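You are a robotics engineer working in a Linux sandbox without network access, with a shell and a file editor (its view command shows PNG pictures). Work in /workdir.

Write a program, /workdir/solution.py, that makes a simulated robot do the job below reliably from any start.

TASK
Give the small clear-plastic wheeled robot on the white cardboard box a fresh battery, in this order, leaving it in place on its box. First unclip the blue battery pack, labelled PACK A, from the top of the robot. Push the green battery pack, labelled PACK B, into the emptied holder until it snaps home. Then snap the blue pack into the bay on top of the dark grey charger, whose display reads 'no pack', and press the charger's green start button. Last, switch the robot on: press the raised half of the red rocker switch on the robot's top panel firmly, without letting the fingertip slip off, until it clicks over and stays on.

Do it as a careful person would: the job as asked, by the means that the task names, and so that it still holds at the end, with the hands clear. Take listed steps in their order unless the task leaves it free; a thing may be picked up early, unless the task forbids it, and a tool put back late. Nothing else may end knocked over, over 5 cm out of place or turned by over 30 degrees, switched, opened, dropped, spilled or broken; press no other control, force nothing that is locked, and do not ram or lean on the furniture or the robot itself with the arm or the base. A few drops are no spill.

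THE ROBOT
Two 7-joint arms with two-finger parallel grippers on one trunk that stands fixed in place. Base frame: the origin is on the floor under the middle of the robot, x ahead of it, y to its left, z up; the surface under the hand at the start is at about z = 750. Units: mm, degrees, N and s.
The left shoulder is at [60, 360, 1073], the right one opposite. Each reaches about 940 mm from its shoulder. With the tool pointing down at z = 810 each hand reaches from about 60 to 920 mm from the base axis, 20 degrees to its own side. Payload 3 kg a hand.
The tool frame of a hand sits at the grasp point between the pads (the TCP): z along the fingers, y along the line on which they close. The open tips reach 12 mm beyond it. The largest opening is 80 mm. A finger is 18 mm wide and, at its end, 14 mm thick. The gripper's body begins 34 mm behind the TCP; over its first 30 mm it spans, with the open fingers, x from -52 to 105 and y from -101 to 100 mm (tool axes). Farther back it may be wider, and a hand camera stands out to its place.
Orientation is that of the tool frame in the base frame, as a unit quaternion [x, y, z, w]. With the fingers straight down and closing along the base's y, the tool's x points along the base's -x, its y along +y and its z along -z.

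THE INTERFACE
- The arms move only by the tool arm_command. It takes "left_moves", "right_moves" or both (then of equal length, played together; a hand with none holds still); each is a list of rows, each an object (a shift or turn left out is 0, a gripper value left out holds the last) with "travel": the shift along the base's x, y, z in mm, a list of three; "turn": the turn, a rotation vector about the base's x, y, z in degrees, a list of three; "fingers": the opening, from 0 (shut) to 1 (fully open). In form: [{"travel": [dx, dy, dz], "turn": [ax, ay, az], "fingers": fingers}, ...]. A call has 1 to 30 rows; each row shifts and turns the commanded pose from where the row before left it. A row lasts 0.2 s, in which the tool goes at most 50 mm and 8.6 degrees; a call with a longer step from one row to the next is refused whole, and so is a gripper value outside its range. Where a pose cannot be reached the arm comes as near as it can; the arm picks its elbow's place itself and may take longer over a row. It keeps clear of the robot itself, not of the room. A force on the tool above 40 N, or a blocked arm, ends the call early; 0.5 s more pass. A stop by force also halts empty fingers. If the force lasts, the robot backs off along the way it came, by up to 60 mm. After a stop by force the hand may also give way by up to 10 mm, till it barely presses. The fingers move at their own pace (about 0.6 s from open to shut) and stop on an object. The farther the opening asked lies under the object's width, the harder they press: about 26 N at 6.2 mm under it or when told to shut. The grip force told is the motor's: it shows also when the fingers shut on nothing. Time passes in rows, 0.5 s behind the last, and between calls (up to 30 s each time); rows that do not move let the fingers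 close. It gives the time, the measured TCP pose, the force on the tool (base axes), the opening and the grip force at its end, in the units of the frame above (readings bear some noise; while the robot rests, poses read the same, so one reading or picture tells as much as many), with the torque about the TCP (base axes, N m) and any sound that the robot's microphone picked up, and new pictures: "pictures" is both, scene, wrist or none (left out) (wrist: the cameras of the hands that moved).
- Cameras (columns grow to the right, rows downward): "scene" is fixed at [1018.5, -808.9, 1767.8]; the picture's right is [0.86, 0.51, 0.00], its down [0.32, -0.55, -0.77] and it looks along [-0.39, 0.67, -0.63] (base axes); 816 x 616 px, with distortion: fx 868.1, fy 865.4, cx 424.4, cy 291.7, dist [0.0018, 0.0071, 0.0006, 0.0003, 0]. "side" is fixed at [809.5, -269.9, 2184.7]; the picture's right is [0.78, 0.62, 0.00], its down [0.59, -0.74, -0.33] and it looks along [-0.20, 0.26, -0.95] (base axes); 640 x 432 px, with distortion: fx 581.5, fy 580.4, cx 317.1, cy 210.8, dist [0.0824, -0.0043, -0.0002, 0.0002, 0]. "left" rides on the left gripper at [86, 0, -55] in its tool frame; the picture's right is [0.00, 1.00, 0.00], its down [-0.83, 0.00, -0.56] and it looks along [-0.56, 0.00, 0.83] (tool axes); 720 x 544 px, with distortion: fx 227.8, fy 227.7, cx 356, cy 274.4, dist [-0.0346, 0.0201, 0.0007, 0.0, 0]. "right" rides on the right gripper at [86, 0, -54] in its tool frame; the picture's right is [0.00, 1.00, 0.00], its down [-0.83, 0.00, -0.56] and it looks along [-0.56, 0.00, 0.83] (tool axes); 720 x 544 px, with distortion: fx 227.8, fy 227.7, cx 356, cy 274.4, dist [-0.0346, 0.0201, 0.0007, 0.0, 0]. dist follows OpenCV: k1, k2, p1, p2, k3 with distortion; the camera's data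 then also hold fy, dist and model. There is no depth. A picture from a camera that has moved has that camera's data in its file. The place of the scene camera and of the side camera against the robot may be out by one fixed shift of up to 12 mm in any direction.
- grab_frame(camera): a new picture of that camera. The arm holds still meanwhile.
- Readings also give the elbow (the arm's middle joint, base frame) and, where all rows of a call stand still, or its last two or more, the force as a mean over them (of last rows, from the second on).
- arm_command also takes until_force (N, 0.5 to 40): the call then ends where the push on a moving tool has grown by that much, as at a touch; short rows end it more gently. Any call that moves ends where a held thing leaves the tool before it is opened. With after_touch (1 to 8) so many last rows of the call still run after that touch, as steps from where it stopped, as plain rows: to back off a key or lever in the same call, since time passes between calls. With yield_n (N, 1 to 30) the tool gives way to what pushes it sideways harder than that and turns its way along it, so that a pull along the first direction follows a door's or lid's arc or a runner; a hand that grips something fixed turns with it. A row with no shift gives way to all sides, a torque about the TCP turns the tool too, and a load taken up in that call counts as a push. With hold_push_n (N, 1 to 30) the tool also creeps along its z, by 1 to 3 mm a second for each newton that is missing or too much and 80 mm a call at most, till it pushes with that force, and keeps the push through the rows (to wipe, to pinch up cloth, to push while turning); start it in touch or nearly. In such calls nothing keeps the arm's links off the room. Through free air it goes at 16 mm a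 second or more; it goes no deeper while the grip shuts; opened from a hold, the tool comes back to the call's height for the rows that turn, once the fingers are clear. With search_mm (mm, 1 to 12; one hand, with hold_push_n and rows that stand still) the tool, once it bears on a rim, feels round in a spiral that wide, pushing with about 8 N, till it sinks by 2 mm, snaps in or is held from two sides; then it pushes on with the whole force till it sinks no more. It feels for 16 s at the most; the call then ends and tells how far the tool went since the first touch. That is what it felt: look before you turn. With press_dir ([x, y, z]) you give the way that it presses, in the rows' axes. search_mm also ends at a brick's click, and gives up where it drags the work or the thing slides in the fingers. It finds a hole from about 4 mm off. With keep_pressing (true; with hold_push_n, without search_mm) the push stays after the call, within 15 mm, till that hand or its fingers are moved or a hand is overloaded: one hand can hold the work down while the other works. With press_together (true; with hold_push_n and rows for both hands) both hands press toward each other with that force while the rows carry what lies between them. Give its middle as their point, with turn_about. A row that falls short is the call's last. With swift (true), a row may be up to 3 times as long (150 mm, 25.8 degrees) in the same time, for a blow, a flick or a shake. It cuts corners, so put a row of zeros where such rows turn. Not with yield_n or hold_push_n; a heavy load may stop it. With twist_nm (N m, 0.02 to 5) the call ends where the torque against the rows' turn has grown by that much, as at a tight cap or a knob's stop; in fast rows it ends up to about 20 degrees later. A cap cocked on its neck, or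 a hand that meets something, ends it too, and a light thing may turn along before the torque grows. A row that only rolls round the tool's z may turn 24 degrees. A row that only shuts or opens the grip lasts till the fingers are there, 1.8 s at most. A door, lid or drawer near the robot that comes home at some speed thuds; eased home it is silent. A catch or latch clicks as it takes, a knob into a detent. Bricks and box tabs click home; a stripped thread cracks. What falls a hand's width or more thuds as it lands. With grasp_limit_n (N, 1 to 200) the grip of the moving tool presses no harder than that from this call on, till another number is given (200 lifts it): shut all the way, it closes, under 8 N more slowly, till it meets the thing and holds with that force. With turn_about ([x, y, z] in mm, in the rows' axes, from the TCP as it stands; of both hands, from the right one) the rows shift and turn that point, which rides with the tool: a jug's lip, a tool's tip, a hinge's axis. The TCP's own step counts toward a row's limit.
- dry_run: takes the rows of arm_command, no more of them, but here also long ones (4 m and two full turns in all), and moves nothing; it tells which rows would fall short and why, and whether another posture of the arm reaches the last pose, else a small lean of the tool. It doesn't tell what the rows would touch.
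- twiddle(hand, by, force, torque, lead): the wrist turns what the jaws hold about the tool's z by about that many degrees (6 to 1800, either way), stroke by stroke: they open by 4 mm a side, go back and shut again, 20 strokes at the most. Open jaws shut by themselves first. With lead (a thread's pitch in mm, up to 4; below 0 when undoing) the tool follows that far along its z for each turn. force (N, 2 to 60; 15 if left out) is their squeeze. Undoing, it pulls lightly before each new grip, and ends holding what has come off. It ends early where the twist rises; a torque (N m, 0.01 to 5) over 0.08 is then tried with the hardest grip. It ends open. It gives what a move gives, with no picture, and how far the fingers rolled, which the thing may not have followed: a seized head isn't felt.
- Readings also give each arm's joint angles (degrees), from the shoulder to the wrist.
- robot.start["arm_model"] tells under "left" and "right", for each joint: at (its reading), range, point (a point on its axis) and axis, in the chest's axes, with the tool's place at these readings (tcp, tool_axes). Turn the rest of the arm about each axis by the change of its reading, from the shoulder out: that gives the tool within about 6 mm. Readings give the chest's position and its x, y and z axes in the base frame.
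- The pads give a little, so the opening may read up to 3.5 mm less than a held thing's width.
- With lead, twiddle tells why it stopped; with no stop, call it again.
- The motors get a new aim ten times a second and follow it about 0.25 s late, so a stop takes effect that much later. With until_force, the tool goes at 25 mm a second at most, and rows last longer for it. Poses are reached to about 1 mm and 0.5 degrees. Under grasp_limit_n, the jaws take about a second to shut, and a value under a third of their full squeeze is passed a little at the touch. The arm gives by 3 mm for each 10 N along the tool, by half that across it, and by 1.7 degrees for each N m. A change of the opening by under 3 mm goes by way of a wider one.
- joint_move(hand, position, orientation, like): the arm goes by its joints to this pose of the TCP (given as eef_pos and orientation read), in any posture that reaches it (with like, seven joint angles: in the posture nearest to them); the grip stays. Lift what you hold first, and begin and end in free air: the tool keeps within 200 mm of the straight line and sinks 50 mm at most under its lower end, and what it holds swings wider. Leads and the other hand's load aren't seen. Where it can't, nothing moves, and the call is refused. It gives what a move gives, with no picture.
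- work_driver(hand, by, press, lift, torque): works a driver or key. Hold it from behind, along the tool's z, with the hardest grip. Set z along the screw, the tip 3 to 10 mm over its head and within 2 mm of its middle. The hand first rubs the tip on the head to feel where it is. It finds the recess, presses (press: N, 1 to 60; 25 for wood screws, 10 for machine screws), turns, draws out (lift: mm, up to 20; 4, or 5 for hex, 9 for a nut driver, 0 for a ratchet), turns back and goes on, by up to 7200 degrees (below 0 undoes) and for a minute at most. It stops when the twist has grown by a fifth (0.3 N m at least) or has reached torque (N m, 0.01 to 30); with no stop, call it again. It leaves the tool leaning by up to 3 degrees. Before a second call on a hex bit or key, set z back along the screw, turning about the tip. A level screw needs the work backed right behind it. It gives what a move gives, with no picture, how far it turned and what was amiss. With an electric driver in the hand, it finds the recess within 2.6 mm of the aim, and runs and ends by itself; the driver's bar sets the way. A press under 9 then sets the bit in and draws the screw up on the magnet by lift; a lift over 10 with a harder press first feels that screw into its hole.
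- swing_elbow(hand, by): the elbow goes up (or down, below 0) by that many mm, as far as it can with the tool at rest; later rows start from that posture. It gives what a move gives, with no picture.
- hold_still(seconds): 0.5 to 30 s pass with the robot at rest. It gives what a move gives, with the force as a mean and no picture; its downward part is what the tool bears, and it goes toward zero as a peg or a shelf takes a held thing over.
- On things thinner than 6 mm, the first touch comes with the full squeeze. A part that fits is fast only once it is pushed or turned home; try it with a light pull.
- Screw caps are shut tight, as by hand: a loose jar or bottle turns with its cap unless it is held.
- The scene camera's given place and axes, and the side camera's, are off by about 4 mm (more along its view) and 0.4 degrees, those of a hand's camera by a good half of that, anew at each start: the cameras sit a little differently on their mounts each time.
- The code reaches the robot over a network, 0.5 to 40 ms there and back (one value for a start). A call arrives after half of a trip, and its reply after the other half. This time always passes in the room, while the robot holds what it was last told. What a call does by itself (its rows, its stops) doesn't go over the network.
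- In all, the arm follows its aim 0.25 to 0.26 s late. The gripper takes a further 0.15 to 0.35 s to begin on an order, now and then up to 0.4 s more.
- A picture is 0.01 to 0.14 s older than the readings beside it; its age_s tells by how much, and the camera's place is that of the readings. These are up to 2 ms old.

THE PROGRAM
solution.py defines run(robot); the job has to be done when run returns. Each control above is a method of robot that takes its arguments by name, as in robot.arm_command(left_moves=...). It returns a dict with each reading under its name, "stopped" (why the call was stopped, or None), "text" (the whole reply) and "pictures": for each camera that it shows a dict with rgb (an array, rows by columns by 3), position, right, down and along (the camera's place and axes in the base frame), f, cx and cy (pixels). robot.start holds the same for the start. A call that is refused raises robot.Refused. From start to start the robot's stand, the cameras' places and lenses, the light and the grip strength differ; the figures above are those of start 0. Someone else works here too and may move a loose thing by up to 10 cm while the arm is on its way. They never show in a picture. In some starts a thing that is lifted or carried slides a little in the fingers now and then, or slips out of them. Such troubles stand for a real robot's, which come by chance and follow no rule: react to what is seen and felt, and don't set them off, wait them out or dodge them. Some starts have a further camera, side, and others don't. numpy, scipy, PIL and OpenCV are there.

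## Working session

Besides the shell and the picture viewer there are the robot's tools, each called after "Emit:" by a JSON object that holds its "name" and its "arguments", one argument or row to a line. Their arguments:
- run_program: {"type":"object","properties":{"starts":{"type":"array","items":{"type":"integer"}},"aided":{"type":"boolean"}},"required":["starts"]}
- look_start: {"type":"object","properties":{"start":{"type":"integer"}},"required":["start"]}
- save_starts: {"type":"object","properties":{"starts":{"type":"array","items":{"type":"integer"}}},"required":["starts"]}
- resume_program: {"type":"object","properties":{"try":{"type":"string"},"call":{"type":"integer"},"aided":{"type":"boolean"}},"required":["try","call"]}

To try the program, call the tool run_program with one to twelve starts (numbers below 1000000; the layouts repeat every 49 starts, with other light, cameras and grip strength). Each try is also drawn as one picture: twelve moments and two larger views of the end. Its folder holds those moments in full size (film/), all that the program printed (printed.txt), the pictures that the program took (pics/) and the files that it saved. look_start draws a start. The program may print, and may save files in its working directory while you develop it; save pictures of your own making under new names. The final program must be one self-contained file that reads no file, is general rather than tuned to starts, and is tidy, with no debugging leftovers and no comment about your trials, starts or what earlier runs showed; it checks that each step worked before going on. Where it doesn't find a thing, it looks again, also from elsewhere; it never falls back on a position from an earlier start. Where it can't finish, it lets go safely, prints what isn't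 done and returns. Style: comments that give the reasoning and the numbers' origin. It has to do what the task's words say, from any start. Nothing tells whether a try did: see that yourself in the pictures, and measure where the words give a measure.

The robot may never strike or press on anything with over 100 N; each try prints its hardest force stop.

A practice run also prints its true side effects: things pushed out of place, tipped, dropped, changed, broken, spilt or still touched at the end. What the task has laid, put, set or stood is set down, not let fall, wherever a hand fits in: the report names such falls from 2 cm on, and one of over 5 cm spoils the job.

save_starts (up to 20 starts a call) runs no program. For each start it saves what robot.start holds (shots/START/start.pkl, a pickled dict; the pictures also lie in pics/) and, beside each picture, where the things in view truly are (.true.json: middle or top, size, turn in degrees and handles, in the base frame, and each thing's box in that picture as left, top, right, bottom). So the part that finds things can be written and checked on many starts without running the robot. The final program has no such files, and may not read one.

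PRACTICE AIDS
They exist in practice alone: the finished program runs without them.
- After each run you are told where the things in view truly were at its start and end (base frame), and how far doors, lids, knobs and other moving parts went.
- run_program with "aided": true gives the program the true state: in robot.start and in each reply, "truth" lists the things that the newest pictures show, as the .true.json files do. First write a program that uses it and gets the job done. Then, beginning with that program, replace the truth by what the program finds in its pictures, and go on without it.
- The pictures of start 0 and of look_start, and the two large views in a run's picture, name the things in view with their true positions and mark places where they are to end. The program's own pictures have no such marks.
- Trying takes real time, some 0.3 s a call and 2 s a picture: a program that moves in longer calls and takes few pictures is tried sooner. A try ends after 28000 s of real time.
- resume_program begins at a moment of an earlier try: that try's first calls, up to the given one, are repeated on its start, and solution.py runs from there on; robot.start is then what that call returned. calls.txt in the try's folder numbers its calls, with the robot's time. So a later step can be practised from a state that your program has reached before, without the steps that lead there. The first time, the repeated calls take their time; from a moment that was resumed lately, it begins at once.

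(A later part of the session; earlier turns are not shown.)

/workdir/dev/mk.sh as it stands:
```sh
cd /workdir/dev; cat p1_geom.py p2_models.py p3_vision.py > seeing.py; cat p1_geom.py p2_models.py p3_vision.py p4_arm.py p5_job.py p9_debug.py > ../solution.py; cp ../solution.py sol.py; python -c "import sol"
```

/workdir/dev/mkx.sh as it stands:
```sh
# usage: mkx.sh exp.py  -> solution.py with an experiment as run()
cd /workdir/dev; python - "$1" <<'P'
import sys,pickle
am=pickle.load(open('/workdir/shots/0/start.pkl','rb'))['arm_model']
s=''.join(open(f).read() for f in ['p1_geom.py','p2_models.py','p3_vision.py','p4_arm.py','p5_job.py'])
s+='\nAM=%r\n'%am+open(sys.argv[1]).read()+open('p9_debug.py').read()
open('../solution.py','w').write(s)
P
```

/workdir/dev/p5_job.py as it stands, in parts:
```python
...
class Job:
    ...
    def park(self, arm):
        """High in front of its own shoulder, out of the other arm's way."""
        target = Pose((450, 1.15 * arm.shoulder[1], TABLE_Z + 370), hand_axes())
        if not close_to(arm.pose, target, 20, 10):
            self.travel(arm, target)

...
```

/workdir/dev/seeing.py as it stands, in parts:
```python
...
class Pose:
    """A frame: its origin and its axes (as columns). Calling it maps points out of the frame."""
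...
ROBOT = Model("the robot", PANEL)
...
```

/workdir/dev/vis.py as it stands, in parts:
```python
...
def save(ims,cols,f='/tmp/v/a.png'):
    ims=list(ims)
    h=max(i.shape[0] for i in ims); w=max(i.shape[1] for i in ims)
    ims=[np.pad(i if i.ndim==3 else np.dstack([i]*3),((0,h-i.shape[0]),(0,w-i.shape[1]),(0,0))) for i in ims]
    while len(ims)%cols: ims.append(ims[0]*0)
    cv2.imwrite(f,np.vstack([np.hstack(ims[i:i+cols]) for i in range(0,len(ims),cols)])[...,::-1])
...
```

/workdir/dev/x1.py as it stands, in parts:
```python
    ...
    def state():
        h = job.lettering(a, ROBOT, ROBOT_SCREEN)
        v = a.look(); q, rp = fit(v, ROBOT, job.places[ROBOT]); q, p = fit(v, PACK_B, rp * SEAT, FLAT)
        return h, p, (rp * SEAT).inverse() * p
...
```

```bash
cd /workdir; cat dev/p5_job.py
```

```text
# ------------------------------------------------------------------------------------- the job

# The tool's pose in a pack's frame. A pack is taken by its ends, 3 mm over its top: with the pack
# home, the fingertips are then 3 mm clear of the holder's end tabs.
GRIP = Pose((-4.0, 0.0, 16.0), hand_axes())
# Other leans, to get at a pack or to roll it over. Beyond 42 and -22 the hand's body or its
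# camera would come within 10 mm of the table.
LEANS = (LEAN, 0.0, 42.0, -22.0)
# Turns of the hand against a pack's long sides, to get at it beside the robot. At 45 degrees the
# pack spans 66 of the 80 mm between the fingers, which turn it into line as they shut.
SKEWS = (0.0, 25.0, -25.0, 45.0, -45.0)
HOVER = 60.0  # over the work: above the clutter on the table, with the whole thing in the picture
# Tool poses in a station's frame. A held pack hides what lies under it and behind it.
BEFORE_SEAT = (SEAT * GRIP).shifted((-90, 0, 70))  # the whole top shows beyond the pack
NEAR_SEAT = (SEAT * GRIP).shifted((-33, 0, 38))    # the holder shows, and none of the green panel
OVER_CONTROLS = Pose((-60, 0, 85), hand_axes())    # the camera looks straight down on the display
# Points on the open fingers, the hand's flat body, its camera and the wrist, in the tool frame.
# The extents are the task's; the body's thickness and the camera's width are from the side view.
FINGERS = np.vstack([corners((-9, 9), (-54, -40, 40, 54), (12, -6)), corners((-11, 11), (-70, 70), (-30,))])
HAND = np.vstack([FINGERS, corners((-25, 25), (-100, -60, 60, 100), (-34, -100)),
                  corners((-52, 105), (-20, 20), (-34, -90)), corners((-50, 50), (-50, 0, 50), (-160,))])
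ROBOT_RADIUS = 100.0  # with its wheels
ATTEMPTS = 6  # of a look, a grasp or a step; a pack that has fallen can need four grasps to be right again


def gap(pose, other):
    """The distance in mm and the angle in degrees between two poses."""
    return np.linalg.norm(pose.at - other.at), np.linalg.norm(turn_between(pose.axes, other.axes))


def close_to(pose, other, distance, angle):
    return np.all(np.less(gap(pose, other), (distance, angle)))


def convincing(quality, pose, expected):
    """A thing that is where it was expected may show less: a pack in a holder is partly black on black."""
    return quality > 0 and quality > SURE * (0.8 if close_to(pose, expected, 6, 6) else 1.0)


def landing(grip):
    """How well a pack in this grip can be laid down, as (rank, tipping angle), and the hand's lean for that.

    Let go, a pack tips onto the face that is under its middle. Label up ranks first, then a long side up.
    """
    def outcome(lean):
        up = (hand_axes(lean) @ grip.axes)[2]
        axis = np.argmax(np.abs(up) / PACK_HALF)
        tipping = np.degrees(np.arccos(min(abs(up[axis]), 1)))
        return (1, 3, 0 if up[2] > 0 else 2)[axis], round(tipping / 10) * 10

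    lean = min(np.arange(min(LEANS), max(LEANS) + 1, 4), key=lambda lean: (outcome(lean), abs(lean - LEAN)))
    return outcome(lean), lean


class Job:
    def __init__(self, robot):
        self.robot = robot
        self.state = dict(robot.start, sounds=[])
        self.left, self.right = self.arms = [Arm(robot, side, self.state) for side in ("left", "right")]
        self.places = {}           # where each thing was last seen
        self.overviews = []        # the views of the latest survey
        self.blocked = []          # places on the table that have proved not to be free
        self.failed_grasps = []    # tool poses at which the hand has met something
        self.idle_lettering = 0.0  # its height on the charger's display while it is not charging

    def other(self, arm):
        return self.right if arm is self.left else self.left

    def arm_for(self, station):
        return min(self.arms, key=lambda arm: np.linalg.norm(self.places[station].at - arm.shoulder))

    def middle(self, station):
        return self.places[station](MIDDLE[station])

    @property
    def table(self):
        return self.places[ROBOT].at[2] - HEIGHT[ROBOT] if ROBOT in self.places else TABLE_Z

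    # ------------------------------------------------------------------------ getting about

    def from_robot(self, points):
        return np.linalg.norm((points - self.middle(ROBOT))[..., :2], axis=-1) if ROBOT in self.places else 0.0

    def aloft(self, pose):
        """The pose, raised if need be: over the clutter, and over the robot where the hand (130 mm) is near it."""
        floors = self.table + np.array([HEIGHT[ROBOT], 0]) + 2 * PACK_HALF[2] + HOVER
        floor = np.interp(self.from_robot(pose.at) - ROBOT_RADIUS, (130, 190), floors)
        return pose.shifted(max(floor - pose.at[2], 0) * Z)

    def over(self, pose):
        return self.aloft(pose.shifted(HOVER * Z))

    def travel(self, arm, target):
        """Up, across and down, never lower than is safe; what lies lower is reached by feel."""
        if not close_to(arm.pose, self.aloft(target), 8, 5):
            arm.follow([arm.pose, *map(self.aloft, arm.line(target, step=35.0, spin=8.0))])

    def park(self, arm):
        """High in front of its own shoulder, out of the other arm's way."""
        target = Pose((450, 1.15 * arm.shoulder[1], TABLE_Z + 370), hand_axes())
        if not close_to(arm.pose, target, 20, 10):
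            self.travel(arm, target)

    def go(self, arm, target):
        self.park(self.other(arm))
        self.travel(arm, target)

    # ------------------------------------------------------------------------ finding things

    def look(self, arm):
        """A view from the hand. A held pack, which may have slid, is measured anew and then hidden."""
        view = arm.look()
        if arm.pack:
            guess = arm.pose * arm.grip
            quality, pose = fit(view, arm.pack, guess, ANY_WAY, reaches=(4, 3, 2, 2))
            if quality < 0.85:  # between the pads it can only slide along them and swing about their line
                slides = [guess * Pose((x, 0, z), turn(Y, pitch))
                          for x, z, pitch in corners((-5, 0, 5), (-9, -4, 0), (-20, 0, 20))]
                slid = best_fit(view, arm.pack, slides, ANY_WAY)
                if slid[0] > quality + 0.08:  # of so many starting points, one may fit about as well by chance
                    quality, pose = slid
            note("held", quality, arm.pose.inverse() * pose * GRIP)
            arm.grip_seen = quality > 0.65
            if arm.grip_seen:
                arm.grip = arm.pose.inverse() * pose
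            view.hide((arm.pose * arm.grip)(arm.pack.box(2.0)))
        return view

    def measure(self, view, model, around, span, guesses=(), doubted=()):
        """The thing's best (quality, pose) within span of the place around, leaving out the doubted places."""
        def wanted(pose):
            return all(np.linalg.norm((pose.at - place)[:2]) > 30 for place in doubted)

        pixel = 1.5 if span < 200 else 3.0
        foot = np.array([*around[:2], self.table])
        if model in MIDDLE:
            poses = [pose for _, pose in match(view, model, foot + HEIGHT[model] * Z, span, pixel) if wanted(pose)]
            return best_fit(view, model, poses + list(guesses), UPRIGHT if span < 200 else FLAT)
        tops = [self.middle(station) for station in MIDDLE if station in self.places]
        supports = [(foot, span)] + [(top, 90) for top in tops if np.linalg.norm((top - foot)[:2]) < span + 90]
        return find_pack(view, model, supports, pixel, list(guesses), wanted)

    def survey_views(self):
        """Views from one place after another across the arms' reach, each with the place that it looks at.

        From 420 mm up, a hand's camera takes in most of the table; far out the arm can't hold it so high.
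        """
        lookouts = [(self.left, 600, 200, 420), (self.right, 560, -200, 420), (self.left, 740, 330, 340),
                    (self.left, 420, 0, 420), (self.right, 660, -50, 340)]
        for number, (arm, x, y, height) in enumerate(lookouts):
            self.go(arm, Pose((x, y, TABLE_Z + height), hand_axes()))
            view = self.look(arm)
            self.overviews[number:] = [view]
            yield view, np.array([x + 60, y - 50])
        self.park(self.right)
        yield View(self.robot.grab_frame(camera="scene")["pictures"]["scene"]), np.array([700, 100])

    def survey(self, models, doubted=()):
        """Looks over the table until all these things are found."""
        missing = {model: (0.0, None) for model in models}  # each with its likeliest (quality, pose) so far
        for view, around in self.survey_views():
            for model in list(missing):
                quality, pose = self.measure(view, model, around, 520, doubted=doubted)
                note("survey", model.name, quality, pose)
                if quality > SURE:
                    self.places[model] = pose
                    del missing[model]
                elif quality > missing[model][0]:
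                    missing[model] = quality, pose
            if not missing:
                return
        for model, (quality, pose) in missing.items():
            # A pack is small from up here, so a fair likeness will do: the close look decides.
            if model in MIDDLE or quality < 0.8 * SURE:
                raise Trouble(f"{model.name} is not to be seen")
            self.places[model] = pose

    def approach(self, model, stance):
        """Goes to stance(the thing's pose), an (arm, tool pose), until the thing is seen to be there.

        It may have been moved by 100 mm, so each look searches 140 mm round its last place.
        """
        doubted = []
        for attempt in range(ATTEMPTS):
            guess = self.places[model]
            arm, target = stance(guess)
            self.go(arm, target)
            view = self.look(arm)
            quality, pose = self.measure(view, model, guess.at, 140, [guess])
            note("approach", model.name, quality, pose)
            if not convincing(quality, pose, guess):
                doubted += [guess.at] if attempt else []
                self.survey([model], doubted)
                continue
            self.places[model] = pose
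            if gap(pose, guess)[0] < 15 and (gap(pose, guess)[1] < 10 or pose.tilt > 10):
                return view
        raise Trouble(f"{model.name} does not show clearly")

    def visit(self, arm, station, stance):
        """Approaches a tool pose given in the station's frame."""
        return self.approach(station, lambda pose: (arm, pose * stance))

    def locate(self, arm, pack):
        """Approaches a pack from above, if possible as this arm would take it."""
        def stance(pose):
            for hand, heading in itertools.product((arm, self.other(arm)), (pose.heading * (pose.tilt < 15), 0)):
                target = self.over(Pose(pose.at, turn(Z, heading)) * GRIP)
                if hand.reaches(target):
                    return hand, target
            raise Trouble(f"{pack.name} is out of reach")

        self.approach(pack, stance)
        return self.places[pack]

    def free_spots(self, pack):
        """Places on the bare table that both hands reach, the roomy ones between robot and charger first."""
        between = (self.places[ROBOT].at + self.places[CHARGER].at) / 2
        plane, pixel = Pose((560, between[1], self.table)), 4.0
        bare = False
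        for view in self.overviews:
            rgb, seen = view.rectify(plane, 320, 320, pixel)
            grey = np.linalg.norm(features(rgb)[..., 1:], axis=-1) < 0.35
            bare = bare | seen & grey & (rgb.mean(-1) > 0.72)  # as bright as the table, be it in shadow
        room = pixel * cv2.distanceTransform(np.pad(bare, 1).astype(np.uint8), cv2.DIST_L2, 5)[1:-1, 1:-1]
        rows, columns = np.indices(room.shape)
        spots = plane(pixel * np.stack([columns - columns.mean(), rows - rows.mean(), 0 * rows], -1))

        def distance(place):
            return np.linalg.norm((spots - place)[..., :2], axis=-1)

        # The hand is 200 mm wide, and the robot's clear plates and white box look like the table.
        others = [self.places[model].at for model in (PACK_A, PACK_B) if model is not pack] + self.blocked
        for place, keep in [(self.middle(ROBOT), 230), (self.middle(CHARGER), 170), *((at, 130) for at in others)]:
            room[distance(place) < keep] = 0
        # 45 mm is half the pack's diagonal and a little; over 100 mm, half the hand, more room is no gain.
        worth = np.where(room > 45, np.minimum(room, 100) - 0.15 * distance(between), -np.inf)
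        while np.isfinite(worth.max()):
            spot = spots[np.unravel_index(np.argmax(worth), worth.shape)]
            worth[distance(spot) < 40] = -np.inf
            if all(arm.reaches(GRIP.shifted(spot + 30 * X)) for arm in self.arms):
                yield spot

    # ------------------------------------------------------------------------ handling packs

    def has_room(self, tool, pack):
        """Whether the open hand at this pose is clear of the robot, the charger and the other pack."""
        hand = tool(HAND)
        if np.any((self.from_robot(hand) < ROBOT_RADIUS) & (hand[:, 2] < self.places[ROBOT].at[2])):
            return False
        for model in CHARGER, PACK_B if pack is PACK_A else PACK_A:
            middle, half = model.body[:2]
            if np.all(np.abs((self.places[model].inverse() * tool)(FINGERS) - middle) < half + 3, axis=1).any():
                return False
        return True

    def grasps(self, arm, pack):
        """Ways to take a pack, the best first: (arm, tool pose, the pack's pose and width once gripped).

        The best is that after which the pack lies best; for a pack label up, this arm's plain grip.
        """
        place = self.places[pack]
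        ways = [((-1,), arm, place * GRIP, place, 2 * PACK_HALF[1])] if place.tilt < 15 else []
        hands, level_axes = (arm, self.other(arm)), np.argsort(np.abs(place.axes[2]))[:2]
        for skew, hand, axis, sign, lean in itertools.product(SKEWS, hands, level_axes, (1, -1), LEANS):
            if skew and axis == 1:  # lengthwise it only just fits between the fingers
                continue
            pose = Pose(place.at, turn(Z, skew) @ place.axes)
            across = sign * pose.axes[:, axis]
            up = unit(Z - across[2] * across)
            frame = Pose(pose.at, np.c_[np.cross(across, up), across, up])
            tool = frame * Pose((0, 0, half_height(frame.axes.T @ pose.axes) - 3), hand_axes(lean))
            rank = abs(skew), landing(tool.inverse() * pose)[0], LEANS.index(lean)
            ways.append((rank, hand, tool, pose, 2 * PACK_HALF[axis]))
        for _, hand, tool, pose, width in sorted(ways, key=lambda way: way[0]):
            tried = any(close_to(tool, failed, 12, 20) for failed in self.failed_grasps)
            if not tried and self.has_room(tool, pack) and hand.reaches(tool) and hand.reaches(self.over(tool)):
                yield hand, tool, pose, width

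    def lower(self, arm, target, force):
        """Down to target, feeling its way. Tells whether it got there."""
        if arm.feel(target.at + 14 * Z - arm.pose.at, force, step=5.0):
            return False
        arm.settle(target.shifted(14 * Z))
        arm.feel(-14 * Z, force, step=3.0)
        return arm.pose.at[2] < target.at[2] + 3

    def take(self, arm, pack):
        """Takes the pack from where it lies, with this arm if it can. Returns the arm that has it."""
        self.locate(arm, pack)
        way = next(self.grasps(arm, pack), None)
        if way is None:
            self.failed_grasps = []
            raise Trouble(f"neither hand can get at {pack.name}")
        hand, tool, pose, width = way
        note("take", hand.side, self.places[pack].inverse() * tool * GRIP.inverse(), width, "skew", gap(pose, self.places[pack])[1])
        self.go(hand, self.over(tool))
        hand.follow([hand.pose, self.over(tool)])
        if not self.lower(hand, tool, force=5.0):
            self.failed_grasps.append(tool)
            raise Trouble(f"the hand has met something on the way to {pack.name}")
        hand.shut()
        hand.pack, hand.grip, hand.width = pack, hand.pose.inverse() * pose, width
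        if not hand.holds():
            hand.open()
            raise Trouble(f"the fingers have missed {pack.name}")
        hand.rise(24, step=3.0)  # slowly: a holder lets go at about 10 N
        hand.rise(HOVER - 24)
        self.look(hand)
        return hand

    def set_down(self, arm):
        """Lays the held pack on a free place, turned as nearly as the wrist allows like the holders."""
        pack, lean = arm.pack, landing(arm.grip)[1]
        spots = list(itertools.islice(self.free_spots(pack), 1 if self.plain_grip(arm) else 12))
        attitude = Pose(axes=hand_axes(lean) @ arm.grip.axes)
        for heading, spot in itertools.product((0, 40, -40, 90, -90, attitude.heading), spots):
            axes = turn(Z, heading - attitude.heading) @ attitude.axes
            place = Pose(spot + half_height(axes) * Z, axes)
            target = place * arm.grip.inverse()
            if arm.reaches(target) and arm.reaches(self.over(target)):
                break
        else:
            raise Trouble(f"there is no free place for {pack.name}")
        note("spot", target * arm.grip, lean)
        self.go(arm, self.over(target))
        self.look(arm)

        def height():
            pose = arm.pose * arm.grip
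            return pose.at[2] - half_height(pose.axes) - self.table

        touched = arm.feel((8 - height()) * Z, force=4.0, step=5.0) or arm.feel(-20 * Z, force=3.0)
        if not touched or height() > 15:
            self.blocked.append(spot)
            raise Trouble(f"{pack.name} has not come down on the table")
        self.release(arm, place)

    def release(self, arm, place):
        self.places[arm.pack] = place
        arm.open()
        arm.rise(HOVER)

    @staticmethod
    def plain_grip(arm):
        """Whether the pack sits in the fingers so nearly as planned that the hand can make up for the rest."""
        return arm.grip_seen and close_to(arm.grip, GRIP.inverse(), 5, 7)

    def fetch(self, arm, pack):
        """Gets the pack into this arm's plain grip; one that lies badly is first moved, turned or rolled."""
        for _ in range(ATTEMPTS):
            hand = self.take(arm, pack)
            if hand is arm and self.plain_grip(arm):
                return
            self.set_down(hand)
        raise Trouble(f"{pack.name} can't be brought into a good grip")

    @staticmethod
    def centre(arm, target):
        """Lowers the held pack between the tabs to 3 mm over its seat, until it is within 1 mm of the middle.

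        A catch takes only within about 2 mm, and each move of the hand ends up to 1 mm off its aim.
        """
        height = TAB_HEIGHT + 4
        for _ in range(2 * ATTEMPTS):
            arm.settle(target.shifted(height * Z))
            arm.feel((3 - height) * Z, force=5.0)
            miss = arm.pose.at - target.at
            note("centre", np.round(miss, 1))
            if miss[2] < TAB_HEIGHT - 3 and np.hypot(*miss[:2]) < 1:
                return True
            height = max(miss[2], 4) + 4
        return False

    def push_in(self, arm, station):
        """Pushes the held pack into the station's holder, up to three times if it does not snap, and lets go."""
        pushes = 0
        for _ in range(ATTEMPTS):
            self.visit(arm, station, BEFORE_SEAT)
            guess = self.places[station]
            # Holder and pack are measured in one close picture, so that the camera's errors cancel.
            arm.follow([arm.pose, guess * NEAR_SEAT])
            quality, pose = fit(self.look(arm), CLOSE_UP[station], guess, FLAT)
            note("close", quality, pose, guess.inverse() * pose)
            if not self.plain_grip(arm):
                raise Trouble(f"{arm.pack.name} has slid in the fingers")
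            if quality < SURE or not close_to(pose, guess, 5, 3):
                continue
            self.places[station] = pose
            target = pose * SEAT * arm.grip.inverse()
            arm.follow([arm.pose, target.shifted(20 * Z)])
            if self.centre(arm, target):
                arm.feel(-22 * Z, force=18.0)  # over the catch, which takes about 10 N, and firmly home
                note("in2", self.state["sounds"], (pose * SEAT).inverse() * arm.pose * arm.grip)
                pushes += 1
                if self.snapped() or pushes == 3:
                    self.release(arm, pose * SEAT)
                    return
            arm.rise(20)
        raise Trouble(f"{arm.pack.name} does not go into {station.name}")

    def poise(self, arm, point, heading, lean=LEAN):
        """Brings the shut fingertips 5 mm over a point. A leaning tip touches with its rear edge."""
        tip = np.array([-9.0 if lean else 0.0, 0.0, 12.0])
        target = Pose(point, turn(Z, heading) @ hand_axes(lean)) * Pose(-tip)
        self.go(arm, self.over(target))
        arm.shut()
        arm.settle(target.shifted(5 * Z))

    @staticmethod
    def withdraw(arm):
        """Straight up, so that the fingertip slides on nothing."""
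        arm.rise(HOVER)
        arm.open()

    def sits(self, arm, pack, seat):
        """Whether the pack is seen to lie on its seat; one that rides on a tab is 9 degrees aslant."""
        self.go(arm, self.over(seat * GRIP))
        quality, pose = fit(self.look(arm), pack, seat)
        note("seated", self.state["sounds"], seat.inverse() * pose, quality)
        return convincing(quality, pose, seat) and close_to(pose, seat, 6, 6)

    def snapped(self):
        """A catch snaps as it takes and pops as it lets go."""
        return [sound for sound in self.state["sounds"] if sound in ("snap", "pop")][-1:] == ["snap"]

    def press_home(self, arm, seat):
        """A push on top with the fingertips. Fingers that hold the pack may land on the tabs before it is home."""
        self.poise(arm, seat((PACK_HALF + 4) * Z), seat.heading)
        arm.feel(-28 * Z, force=20.0, step=1.5)
        self.withdraw(arm)

    def install(self, pack, station):
        arm = self.arm_for(station)
        self.fetch(arm, pack)
        self.state["sounds"] = []
        self.push_in(arm, station)
        seat = self.places[station] * SEAT
        if not self.sits(arm, pack, seat):
            raise Trouble(f"{pack.name} does not lie straight in {station.name}")
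        self.press_home(arm, seat)
        if not self.snapped() or not self.sits(arm, pack, seat):
            raise Trouble(f"{pack.name} has not snapped home in {station.name}")

    def lettering(self, arm, station, screen):
        """The height in mm of what is lit on a station's display."""
        view = self.visit(arm, station, OVER_CONTROLS)
        low, high = screen.min(0), screen.max(0)
        rgb, _ = view.rectify(self.places[station] * Pose((low + high) / 2), *((high - low)[:2] / 2 - 1), 0.25)
        lit = (rgb[..., 1] > 0.7) & (rgb[..., 1] > 1.1 * rgb[..., 0])
        note("lettering", 0.25 * np.sum(lit.mean(0) > 0.1))
        return 0.25 * np.sum(lit.mean(0) > 0.1)

    # ------------------------------------------------------------------------ the steps

    def find_things(self):
        self.survey([ROBOT, CHARGER, PACK_B])
        self.visit(self.arm_for(ROBOT), ROBOT, OVER_CONTROLS)
        self.places[PACK_A] = self.places[ROBOT] * SEAT

    def unclip_old_pack(self):
        """Pack A waits on the table, since the hand that reaches the robot is needed for pack B."""
        arm, low = self.arm_for(ROBOT), self.table + HOVER
        if self.places[PACK_A].at[2] > low or self.locate(arm, PACK_A).at[2] > low:
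            self.set_down(self.take(arm, PACK_A))

    def fit_fresh_pack(self):
        self.install(PACK_B, ROBOT)

    def fit_old_pack(self):
        self.install(PACK_A, CHARGER)

    def start_charger(self):
        """The button toggles, so the display decides: "85 % +" is set a sixth smaller than "80 %"."""
        arm = self.arm_for(CHARGER)
        height = self.lettering(arm, CHARGER, CHARGER_SCREEN)
        self.idle_lettering = max(self.idle_lettering, height)
        if height >= 0.92 * self.idle_lettering:
            # A light touch, then a steady push that just takes the button down; it clicks at 1.5 N.
            # A stop at a force, or a hard push, makes the finger bounce, and each bounce switches.
            self.poise(arm, self.places[CHARGER](START_BUTTON), self.places[CHARGER].heading, lean=0.0)
            arm.feel(-9 * Z, force=1.0, step=0.5)
            arm.command([{"travel": [0, 0, 0]}] * 8, hold_push_n=3.3)
            self.withdraw(arm)
            height = self.lettering(arm, CHARGER, CHARGER_SCREEN)
        if not 0 < height < 0.92 * self.idle_lettering:
            raise Trouble("the charger's display does not show charging")

    def switch_on(self):
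        arm = self.arm_for(ROBOT)
        self.visit(arm, ROBOT, OVER_CONTROLS)
        self.poise(arm, self.places[ROBOT](ROCKER_RAISED_HALF), self.places[ROBOT].heading)
        arm.feel(-24 * Z, force=10.0, step=1.0)  # it clicks over at about 3 N
        self.withdraw(arm)
        if self.lettering(arm, ROBOT, ROBOT_SCREEN) < 3:  # half of what the lit display shows
            self.press_home(arm, self.places[ROBOT] * SEAT)  # the pack may be just off its contacts
            raise Trouble("the robot's display has stayed dark")

    def clear_away(self):
        for arm in self.arms:
            self.park(arm)

    # ------------------------------------------------------------------------ after trouble

    def free_hands(self):
        """Lays down what is held, notes where a lost pack was last, and opens the fingers."""
        for arm in self.arms:
            if arm.holds():
                self.set_down(arm)
            elif arm.pack:
                self.places[arm.pack] = Pose((arm.pose * arm.grip).at)
                arm.pack = None
            if arm.read("grip_width") < 75:
                arm.rise(20)
                arm.open()

    def attempt(self, step):
        """Tries a step several times, but not on after a second knock: the way is then really barred."""
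        knocks = 0
        for _ in range(ATTEMPTS):
            try:
                self.free_hands()
                step()
                return True
            except (Trouble, self.robot.Refused) as trouble:
                print(f"Trouble: {trouble}.")
                knocks += isinstance(trouble, Knock)
                if knocks == 2:
                    break
        return False

    def let_go(self):
        """The last resort: a pack that is still held is lowered where it is, until it rests."""
        for arm in self.arms:
            if arm.holds():
                arm.pack = None
                if arm.feel((self.table - arm.pose.at[2]) * Z, force=4.0, step=4.0):
                    arm.open()
        self.attempt(self.clear_away)


def run(robot):
    job = Job(robot)
    steps = [(job.find_things, "finding the robot, the charger and pack B"),
             (job.unclip_old_pack, "unclipping pack A"),
             (job.fit_fresh_pack, "snapping pack B into the robot"),
             (job.fit_old_pack, "snapping pack A into the charger"),
             (job.start_charger, "starting the charger"),
             (job.switch_on, "switching the robot on"),
             (job.clear_away, "taking the hands clear")]
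    while steps and job.attempt(steps[0][0]):
        steps.pop(0)
    if steps:
        if not job.attempt(job.clear_away):
            job.let_go()
        print("Not done: " + "; ".join(name for _, name in steps) + ".")
    else:
        print("Done: pack B is in the robot, pack A is charging and the robot is on.")
```

```bash
cd /workdir; ls runs/036_start16; cat runs/036_start16/log.txt | cut -c1-220 | tail -80; cat dev/mkf.sh; cat dev/p9_debug.py
```

```text
calls.txt
film
film.png
log.txt
meta.pkl
pics
printed.txt
solution.py
FAULT drop1
  #3 t12.8 ['pic']
survey the robot 0.98 [925.7, 233.3, 917.0] r[0.0, 0.0, 0.2]
survey the charger 0.98 [689.1, -248.8, 787.0] r[0.0, 0.0, 0.2]
survey pack B 0.81 [628.4, -114.4, 763.0] r[0.0, 0.0, 23.8]
  #5 t27.2 ['pic']
approach the robot 0.99 [924.6, 232.1, 917.0] r[0.0, 0.0, 0.0]
  #8 t31.7 ['pic']
approach pack A 0.82 [924.8, 232.2, 930.0] r[0.0, 0.0, 0.2]
take left [-0.0, -0.0, 0.0] r[-0.0, -0.0, -0.0] 72.00 skew 0.00
  #19 t45.3 ['heard: pop']
  #21 t47.2 ['pic']
held 0.93 [-0.3, -0.1, -0.0] r[-0.1, 1.9, -0.2]
spot [532.0, -16.4, 763.7] r[-0.2, -1.9, 0.0] 26.00
  #28 t49.3 ['heard: thud']
dropped at [815.4, 165.9, 1002.7] r[175.2, 0.0, 40.8]
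Trouble: pack A is not between the fingers.
  #34 t55.2 ['pic']
approach pack A 0.36 [898.5, 259.8, 767.0] r[-0.1, 90.0, 0.1]
  #36 t66.3 ['pic']
survey pack A 0.95 [813.7, -264.1, 767.0] r[34.2, 85.2, -34.2]
  #42 t82.2 ['pic']
approach pack A 0.88 [810.2, -264.4, 767.0] r[35.0, 85.0, -35.0]
take right [-0.3, -0.0, -9.2] r[-0.0, -42.0, -0.0] 72.00 skew 0.00
Trouble: the right hand has fallen short.
  #57 t96.7 ['pic']
approach pack A 0.91 [809.9, -264.6, 767.0] r[35.0, 85.0, -35.0]
  #61 t109.1 ['pic']
approach pack B 0.96 [625.0, -114.9, 763.0] r[0.0, 0.0, 24.2]
take left [0.0, -0.0, 0.0] r[-0.0, -0.0, 0.0] 72.00 skew 0.00
  #74 t124.1 ['pic']
held 0.95 [1.1, 0.1, -1.0] r[0.1, 0.3, -0.0]
  #76 t128.6 ['pic']
held 0.95 [1.0, 0.1, -0.8] r[0.1, -0.1, -0.1]
approach the robot 0.85 [924.7, 232.7, 917.2] r[0.0, 0.0, 0.1]
  #78 t133.6 ['pic']
held 0.90 [1.6, 0.1, -1.2] r[-0.1, 0.2, -0.3]
close 0.99 [924.7, 232.5, 917.2] r[0.0, 0.0, 0.2] [-0.0, -0.2, 0.0] r[0.0, 0.0, 0.0]
centre [ 0.6 -0.2  6. ]
  #86 t143.2 ['heard: snap']
in2 ['snap'] [1.7, -0.6, 0.3] r[-0.2, -0.5, 0.0]
  #89 t146.4 ['pic']
seated ['snap'] [1.9, -0.2, 0.0] r[0.0, 0.0, 0.0] 0.80
  #100 t161.6 ['pic']
seated ['snap'] [1.9, 0.1, -1.0] r[0.0, 0.0, -0.0] 0.89
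  #104 t169.7 ['pic']
approach pack A 0.91 [810.0, -264.7, 767.0] r[35.0, 85.0, -35.0]
take right [-0.3, -0.0, -9.2] r[-0.0, -42.0, -0.0] 72.00 skew 0.00
Trouble: the right hand has fallen short.
  #119 t187.4 ['pic']
approach pack A 0.85 [810.0, -264.6, 767.0] r[35.0, 85.0, -35.0]
take right [-0.3, -0.0, -9.2] r[-0.0, -42.0, -0.0] 72.00 skew 0.00
Trouble: the right hand has fallen short.
  #134 t203.7 ['pic']
approach pack A 0.92 [809.6, -264.6, 767.0] r[35.1, 84.9, -35.1]
take right [-0.3, -0.0, -9.2] r[-0.0, -42.0, -0.0] 72.00 skew 0.00
Trouble: the right hand has fallen short.
  #149 t220.3 ['pic']
approach pack A 0.81 [810.2, -264.8, 767.0] r[35.0, 85.0, -35.0]
take right [-0.3, -0.0, -9.2] r[-0.0, -42.0, 0.0] 72.00 skew 0.00
Trouble: the right hand has fallen short.
  #164 t236.4 ['pic']
approach pack A 0.92 [809.7, -264.5, 767.0] r[35.2, 84.9, -35.2]
take right [-0.3, -0.0, -9.2] r[-0.0, -42.0, -0.0] 72.00 skew 0.00
Trouble: the right hand has fallen short.
  #176 t250.2 ['pic']
approach pack A 0.86 [810.2, -264.7, 767.0] r[35.1, 84.9, -35.1]
take right [-0.3, -0.0, -9.2] r[-0.0, -42.0, -0.0] 72.00 skew 0.00
Trouble: the right hand has fallen short.
  #186 t261.8 ['stopped in row 5 (right hand): the force on the tool passed its limit at 40 N (the readings are from after the stop); the commanded pose is now the measured one']
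Trouble: stopped in row 5 (right hand): the force on the tool passed its limit at 40 N (the readings are from after the stop); the commanded pose is now the measured one.
  #187 t262.9 ['stopped in row 3 (right hand): the force on the tool passed its limit at 40 N (the readings are from after the stop); the commanded pose is now the measured one']
Trouble: stopped in row 3 (right hand): the force on the tool passed its limit at 40 N (the readings are from after the stop); the commanded pose is now the measured one.
Not done: snapping pack A into the charger; starting the charger; switching the robot on; taking the hands clear.
# usage: mkf.sh "['drop1','drop2']" seed
cd /workdir/dev; sed "s/%KINDS%/$1/; s/%SEED%/${2:-0}/" x2.py > /tmp/x2.py; sh mk.sh; sh mkx.sh /tmp/x2.py


def note(*items):
    out = []
    for item in items:
        if isinstance(item, Pose):
            out.append("%s r%s" % (np.round(item.at, 1).tolist(), np.round(turn_between(np.eye(3), item.axes), 1).tolist()))
        elif isinstance(item, (float, np.floating)):
            out.append("%.2f" % item)
        else:
            out.append(str(item))
    LOG.append(" ".join(out))


LOG = []
_run = run


def run(robot):
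    class Spy:
        start, Refused = robot.start, robot.Refused
        count = 0

        def __getattr__(self, name):
            def call(**kw):
                reply = getattr(robot, name)(**kw)
                Spy.count += 1
                extra = [l for l in reply["text"].splitlines() if l.startswith("heard")]
                if reply.get("stopped") and "as much as was asked" not in reply["stopped"]:
                    extra.append(reply["stopped"])
                if reply.get("pictures"):
                    extra.append("pic")
                    for cam, pic in reply["pictures"].items():
                        if cam + "_eef_pos" in reply:
                            META.append(dict(call=Spy.count, cam=cam, pos=reply[cam + "_eef_pos"], quat=reply[cam + "_orientation"], w=reply[cam + "_grip_width"], truth=reply.get("truth"), pic={k: v for k, v in pic.items() if k != "rgb"}))
                if extra:
                    LOG.append("  #%d t%s %s" % (Spy.count, reply.get("time"), extra))
                return reply
            return call

    META = []
    import builtins, pickle, traceback
    global print
    print = lambda *a: (LOG.append(" ".join(map(str, a))), builtins.print(*a))
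    try:
        _run(Spy())
    except Exception:
        print(traceback.format_exc()[-900:])
    open("log.txt", "w").write("\n".join(LOG) + "\n")
    pickle.dump(META, open("meta.pkl", "wb"))
```

View /workdir/runs/036_start16/film.png

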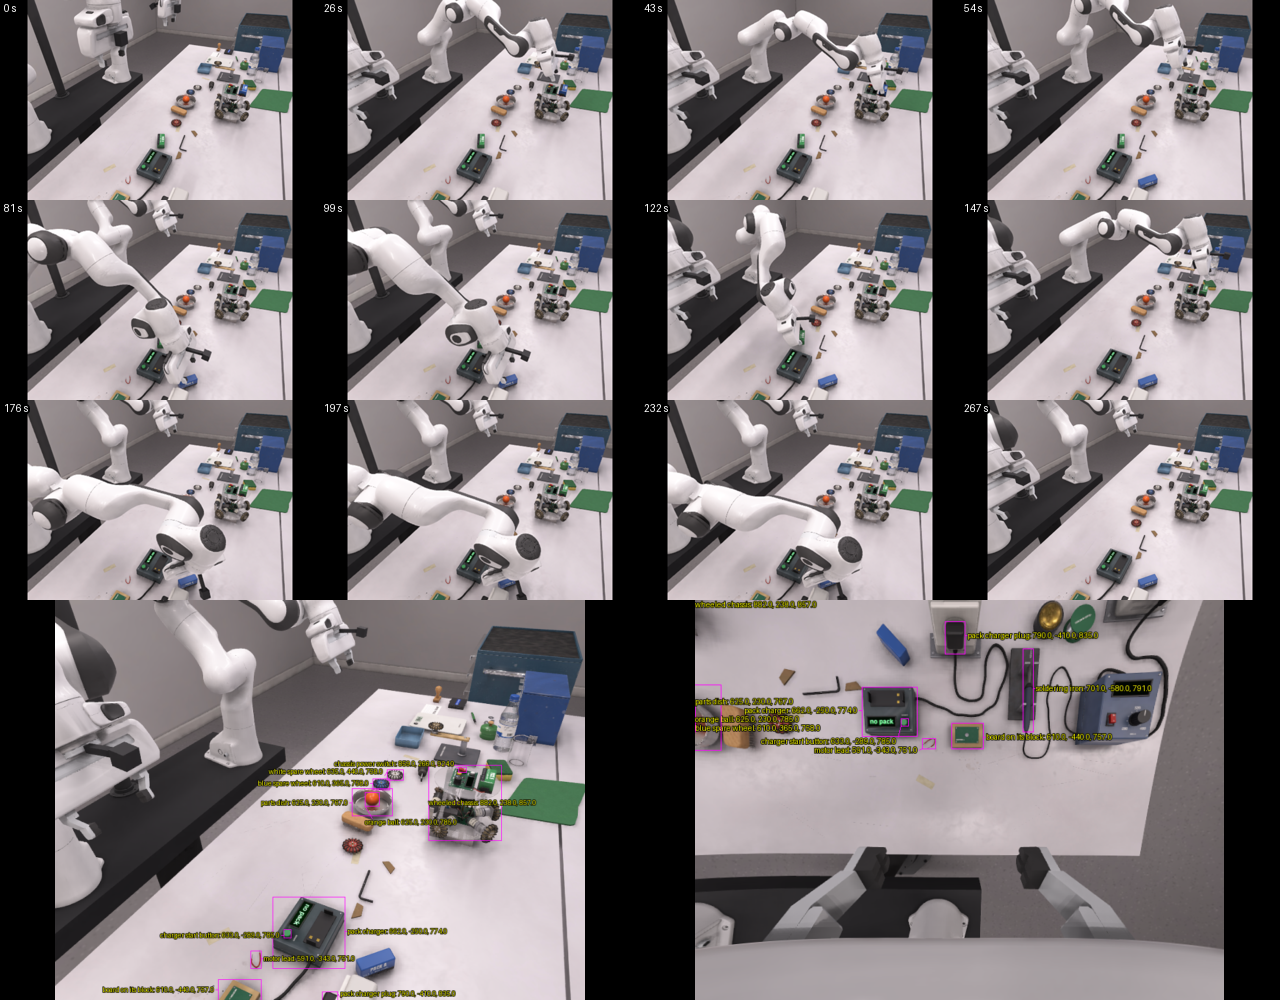

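```bash
cd /workdir; sed -n 36,58p runs/036_start16/calls.txt | cut -c1-260; echo ...; sed -n 160,190p runs/036_start16/calls.txt | cut -c1-260; cat dev/x2.py
```

```text
36 66.3 s arm_command
37 75.5 s dry_run
38 75.5 s dry_run
39 75.6 s dry_run
40 77.9 s arm_command
41 81.5 s arm_command
42 82.2 s arm_command
43 84.2 s dry_run
44 84.2 s dry_run
45 84.2 s dry_run
46 84.2 s dry_run
47 84.2 s dry_run
48 87.6 s arm_command
49 88.4 s arm_command
50 89.4 s arm_command
51 90.9 s arm_command
52 92.6 s arm_command
53 92.7 s dry_run
54 92.7 s dry_run
55 92.7 s dry_run
56 96.0 s arm_command
57 96.7 s arm_command
58 99.0 s dry_run
...
160 231.7 s arm_command
161 232.5 s arm_command
162 232.5 s dry_run
163 235.7 s arm_command
164 236.4 s arm_command
165 237.8 s dry_run
166 237.9 s dry_run
167 237.9 s dry_run
168 237.9 s dry_run
169 241.2 s arm_command
170 242.1 s arm_command
171 242.8 s arm_command
172 244.4 s arm_command
173 246.3 s arm_command
174 246.3 s dry_run
175 249.5 s arm_command
176 250.2 s arm_command
177 251.8 s dry_run
178 251.8 s dry_run
179 251.8 s dry_run
180 251.8 s dry_run
181 255.1 s arm_command
182 255.9 s arm_command
183 256.9 s arm_command
184 258.4 s arm_command
185 260.1 s arm_command
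186 261.8 s arm_command
187 262.9 s arm_command
188 266.9 s arm_command
_job_run = run
KINDS = %KINDS%


def run(robot):
    rng = np.random.default_rng(int(abs(sum(robot.start["left_eef_pos"]) * 1000 + sum(robot.start["right_eef_pos"]) * 10)) + %SEED%)
    kind = KINDS[rng.integers(len(KINDS))]
    print("FAULT", kind)
    st = dict(carry=0, done=False)
    travel0, take0, find0, lower0 = Job.travel, Job.take, Job.find_things, Job.lower

    def take(self, arm, pack):
        st["carry"] += 1; st["in_take"] = True
        try:
            return take0(self, arm, pack)
        finally:
            st["in_take"] = False

    def travel(self, arm, target):
        if kind.startswith("drop") and arm.pack and not st["done"] and st["carry"] == int(kind[4]):
            st["done"] = True
            line = [arm.pose, *map(self.aloft, arm.line(target, step=35.0, spin=8.0))]
            k = rng.integers(1, len(line)) if len(kind) == 5 else int(len(line) * rng.uniform(0.5, 0.95))
            rows = arm.rows(line[:k + 1], 40, 8)
            for i in range(max(0, len(rows) - 2), len(rows)):
                rows[i] = dict(rows[i], fingers=1.0)
            arm.command(rows); arm.shut()
            note("dropped at", arm.pose)
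            arm.check_hold()
        travel0(self, arm, target)

    def lower(self, arm, target, force):
        if kind.startswith("slide") and not st["done"] and st["carry"] == int(kind[5]):
            st["done"] = True
            off = Pose((rng.uniform(-7, 7), 0, rng.uniform(0, 6)), turn(Y, rng.uniform(-10, 25)))
            moved = target * GRIP.inverse() * off * GRIP
            note("slide", off)
            arm.follow([arm.pose, moved.shifted(50 * Z)])
            ok = lower0(self, arm, moved, force)
            st["lie"] = target.inverse() * moved
            return ok
        return lower0(self, arm, target, force)

    look0 = Job.look

    def look(self, arm):
        if "lie" in st and arm.pack:
            arm.grip = st.pop("lie") * arm.grip
        view = look0(self, arm)
        return view

    def find_things(self):
        find0(self)
        if kind.startswith("move") and not st["done"]:
            st["done"] = True
            old = self.places[PACK_B]
            arm = take0(self, self.left, PACK_B)
            while True:
                a = rng.uniform(0, 360)
                at = old.at + turn(Z, a) @ X * rng.uniform(50, 100)
                place = Pose(at, turn(Z, old.heading + rng.uniform(-1, 1) * int(kind[4:])))
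                tgt = place * arm.grip.inverse()
                if self.has_room(tgt, PACK_B) and self.places[CHARGER].inverse()(at)[1] > 85 and arm.reaches(tgt):
                    break
            self.go(arm, self.over(tgt)); arm.feel(-70 * Z, 4.0, 4.0); arm.open(); arm.rise(60)
            note("moved to", place)
            self.places[PACK_B] = old

    Job.take, Job.travel, Job.find_things, Job.lower, Job.look = take, travel, find_things, lower, look
    _job_run(robot)
```

```bash
cd /workdir; ls runs/036_start16/film runs/036_start16/pics | head -60; cat runs/036_start16/printed.txt | tail -5; cat dev/rp.py; cat dev/mkx.sh; cat dev/final.sh
```

```text
runs/036_start16/film:
00_0s.png
01_26s.png
02_43s.png
03_54s.png
04_81s.png
05_99s.png
06_122s.png
07_147s.png
08_176s.png
09_197s.png
10_232s.png
11_267s.png

runs/036_start16/pics:
000_left.json
000_left.png
000_right.json
000_right.png
000_scene.json
000_scene.png
000_side.json
000_side.png
005_left.json
005_left.png
008_left.json
008_left.png
011_left.json
011_left.png
027_left.json
027_left.png
042_left.json
042_left.png
045_left.json
045_left.png
053_right.json
053_right.png
070_right.json
070_right.png
076_left.json
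076_left.png
091_left.json
091_left.png
093_left.json
093_left.png
096_left.json
096_left.png
108_left.json
108_left.png
121_left.json
121_left.png
126_right.json
126_right.png
143_right.json
143_right.png
159_right.json
159_right.png
175_right.json
175_right.png
192_right.json
Trouble: the right hand has fallen short.
Trouble: the right hand has fallen short.
Trouble: stopped in row 5 (right hand): the force on the tool passed its limit at 40 N (the readings are from after the stop); the commanded pose is now the measured one.
Trouble: stopped in row 3 (right hand): the force on the tool passed its limit at 40 N (the readings are from after the stop); the commanded pose is now the measured one.
Not done: snapping pack A into the charger; starting the charger; switching the robot on; taking the hands clear.
from dbg import *
import sol as M
from PIL import Image
from scipy.spatial.transform import Rotation as Rot
def meta(run):
    out={}
    files={c:[f for f in sorted(glob.glob(f'/workdir/runs/{run}/pics/*_{c}.png')) if '/000_' not in f] for c in('left','right')}
    for m in pickle.load(open(f'/workdir/runs/{run}/meta.pkl','rb')):
        m['pic']['rgb']=np.array(Image.open(files[m['cam']].pop(0)).convert('RGB')); out.setdefault(m['call'],m)
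    return out
def tool(s): return M.Pose(s['pos'],Rot.from_quat(s['quat']).as_matrix())
def mount_of(s):
    v=M.View(s['pic']); T=tool(s)
    q,p=max((M.fit(v,M.Fingertips,T.shifted(d@v.axes),np.eye(6)[:3],(6,4,2,2)) for d in M.corners((-4,0,4),(-2,2),(-4,4))),key=lambda r:r[0])
    return q,v.axes@(v.place-p.at)
def mounts(S):
    out={}
    for side in('left','right'):
        c=[mount_of(s) for s in [s for s in S.values() if s['cam']==side and s['w']>79][:2]]
        if c: out[side]=max(c,key=lambda r:r[0])[1]
    return out
def view(s,mount,held=None):
    v=M.View(s['pic']); v.place=s['pos']+mount[s['cam']]@v.axes; T=tool(s); h=s['w']/2
    for sg in(-1,1):
        v.hide(T(M.corners((-10,10),(sg*(h-.5),sg*(h+15)),(-7,10))))
        v.hide(T(M.corners((-11,11),(sg*(h+7),sg*(h+35)),(-45,-6))))
    row=int(v.project(T([25,0,-34]))[1]); v.clear[row:]=0
    if held is not None: v.hide(held(M.PACK_A.box(2)))
    return v
def crop(s,k=1.5): return cv2.resize(gam(s['pic']['rgb'][130:440,200:520],.7),None,fx=k,fy=k,interpolation=cv2.INTER_CUBIC)
# usage: mkx.sh exp.py  -> solution.py with an experiment as run()
cd /workdir/dev; python - "$1" <<'P'
import sys,pickle
am=pickle.load(open('/workdir/shots/0/start.pkl','rb'))['arm_model']
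s=''.join(open(f).read() for f in ['p1_geom.py','p2_models.py','p3_vision.py','p4_arm.py','p5_job.py'])
s+='\nAM=%r\n'%am+open(sys.argv[1]).read()+open('p9_debug.py').read()
open('../solution.py','w').write(s)
P
# builds the clean solution.py (no notes, no debug wrapper)
cd /workdir/dev; (cat p0_doc.py; echo; cat p1_geom.py; echo; cat p2_models.py; echo; cat p3_vision.py; echo; cat p4_arm.py; echo; cat p5_job.py) | grep -v '^ *note(' | python -c "
import sys,re
s=sys.stdin.read()
s=re.sub(r'\n{4,}','\n\n\n',s)
s=re.sub(r'\n+(# -{20,} )',r'\n\n\n\1',s)
open('/workdir/solution.py','w').write(s.rstrip()+'\n')"
python -c "import ast;ast.parse(open('/workdir/solution.py').read())"
```

```bash
cd /workdir; cat > solution.py <<'E'
import numpy as np
from PIL import Image
def run(robot):
    s=robot.start
    print(s['text'][:1500])
    for cam in ('scene','side','right'):
        try:
            r=robot.grab_frame(camera=cam)
            Image.fromarray(r['pictures'][cam]['rgb']).save(f'my_{cam}.png')
        except Exception as e: print(e)
    try: print(s['arm_model']['right']['range'])
    except Exception as e: print(e)
E
```

```text
(no output)
```

Emit:
{"name": "resume_program", "arguments": {
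  "try": "036_start16",
  "call": 185
}}

```text
start 16: the program ran to its end; ended at 262 s after 3 calls; force stops 0; side effects: none; picture: runs/037_start16/film.png
truly, at the start (base frame, mm): wheeled chassis middle [881.0, 238.0, 857.0], turned -90.0 degrees; pack charger middle [662.0, -250.0, 774.0], turned -90.0 degrees; charger start button middle [633.0, -289.0, 785.0], slid to -0.0 (shut 0.0, open 2.0); chassis power switch middle [858.0, 266.0, 924.0], turned to -12.0 degrees (shut -12.0, open 12.0)
truly, at the end (base frame, mm): wheeled chassis middle [882.0, 237.0, 857.0], turned -90.0 degrees; pack charger middle [662.0, -250.0, 774.0], turned -90.0 degrees; charger start button middle [633.0, -289.0, 785.0], slid to -0.0 (shut 0.0, open 2.0); chassis power switch middle [860.0, 266.0, 924.0], turned to -12.0 degrees (shut -12.0, open 12.0); wood offcut middle [731.0, -153.0, 751.0], turned -90.0 degrees; pack charger plug middle [790.0, -410.0, 835.0], turned -90.0 degrees; hex key middle [730.0, -70.0, 752.0], turned -85.0 degrees; pack charger cord middle [728.0, -455.0, 756.0]; motor lead middle [591.0, -343.0, 751.0], turned -65.0 degrees; board on its block middle [610.0, -440.0, 757.0], turned -90.0 degrees; wood offcut middle [753.0, 10.0, 751.0], turned -50.0 degrees; iron rest middle [732.0, -580.0, 776.0], turned -90.0 degrees; soldering iron middle [701.0, -580.0, 791.0], turned 0.0 degrees; battery pack middle [794.0, 78.0, 763.0], turned 13.0 degrees; red spare wheel middle [640.0, 40.0, 758.0], turned -90.0 degrees; brass wool tip cleaner middle [865.0, -625.0, 766.0], turned -90.0 degrees
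truly, parts that move: charger start button slides from 0 (shut) to 2 (open) mm: -0 at the start, -0 to -0 on the way, -0 at the end; chassis power switch turns from -12 (shut) to 12 (open) degrees: -12 at the start, -12 to -12 on the way, -12 at the end; speed dial turns from 0 (shut) to 270 (open) degrees: 0 at the start, 0 to 0.2 on the way, 0.2 at the end; kick button slides from 0 (shut) to 2 (open) mm: -0 at the start, -0 to -0 on the way, -0 at the end; roller button slides from 0 (shut) to 2 (open) mm: -0 at the start, -0 to -0 on the way, -0 at the end; zero button slides from 0 (shut) to 2 (open) mm: -0 at the start, -0 to -0 on the way, -0 at the end; wooden gear turns from 0 (shut) to 360 (open) degrees: 0 at the start, 0 to 0 on the way, 0 at the end; dribbler roller turns from 0 (shut) to 360 (open) degrees: -0 at the start, -0 to -0 on the way, -0 at the end
time: 261.1
left_eef_pos: [450.9, 413.5, 1120.1]
left_orientation: [0.975, 0.0, 0.224, 0.002]
left_ft_force: [0.0, 0.3, 0.4]
left_moment: [0.03, -0.01, 0.01]
left_grip_width: 80.0
left_grip_force: 0.1
left_joint angles: [-12.2, -43.2, 3.3, 158.6, 10.5, 39.4, -195.9]
left_elbow: [-91.4, 320.1, 1359.2]
right_eef_pos: [810.4, -265.3, 803.2]
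right_orientation: [0.914, -0.364, -0.165, -0.076]
right_ft_force: [-0.5, -0.1, 0.1]
right_moment: [0.04, 0.02, -0.01]
right_grip_width: 79.9
right_grip_force: 0.0
right_joint angles: [-1.0, 81.0, 15.3, 25.4, 0.7, 87.8, -133.3]
right_elbow: [386.0, -346.5, 1046.1]
right hand out of reach, approached as far as the arm can: row 5 (row 5: the arm is stretched; short by 7.0 mm and 0.0 degrees)
right joints allow a turn about the tool's z of: [250.0, -80.0]
chest position: [0.1, -0.0, 1073.0]
chest axes: [[1.0, 0.0, -0.0001], [0.0, 1.0, 0.0001], [0.0001, -0.0001, 1.0]]
[[-164.0, 164.0], [-99.0, 99.0], [-164.0, 164.0], [6.0, 174.0], [-164.0, 164.0], [-33.0, 179.0], [-209.0, 119.0]]
```

```bash
cd /workdir; cat > dev/x6.py <<'E'
from PIL import Image
def run(robot):
    import pickle
    if 'arm_model' not in robot.start: robot.start['arm_model']=AM
    job=Job(robot)
    job.places[ROBOT]=Pose((924.6,232.1,917.0))
    arm=job.right
    print(robot.dry_run(right_moves=[{"travel":[0,0,-7.0]}])['text'])
    print(robot.dry_run(right_moves=[{"travel":[0,0,-27.0]}])['text'])
    try:
        job.park(arm)
    except Trouble as t:
        print(t); print(job.state['text'][:1600])
    for cam in ('scene','side','right'):
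        try:
            r=robot.grab_frame(camera=cam)
            Image.fromarray(r['pictures'][cam]['rgb']).save(f'my_{cam}.png')
        except Exception as e: print(e)
E
sh dev/mkx.sh x6.py
```

```text
(no output)
```

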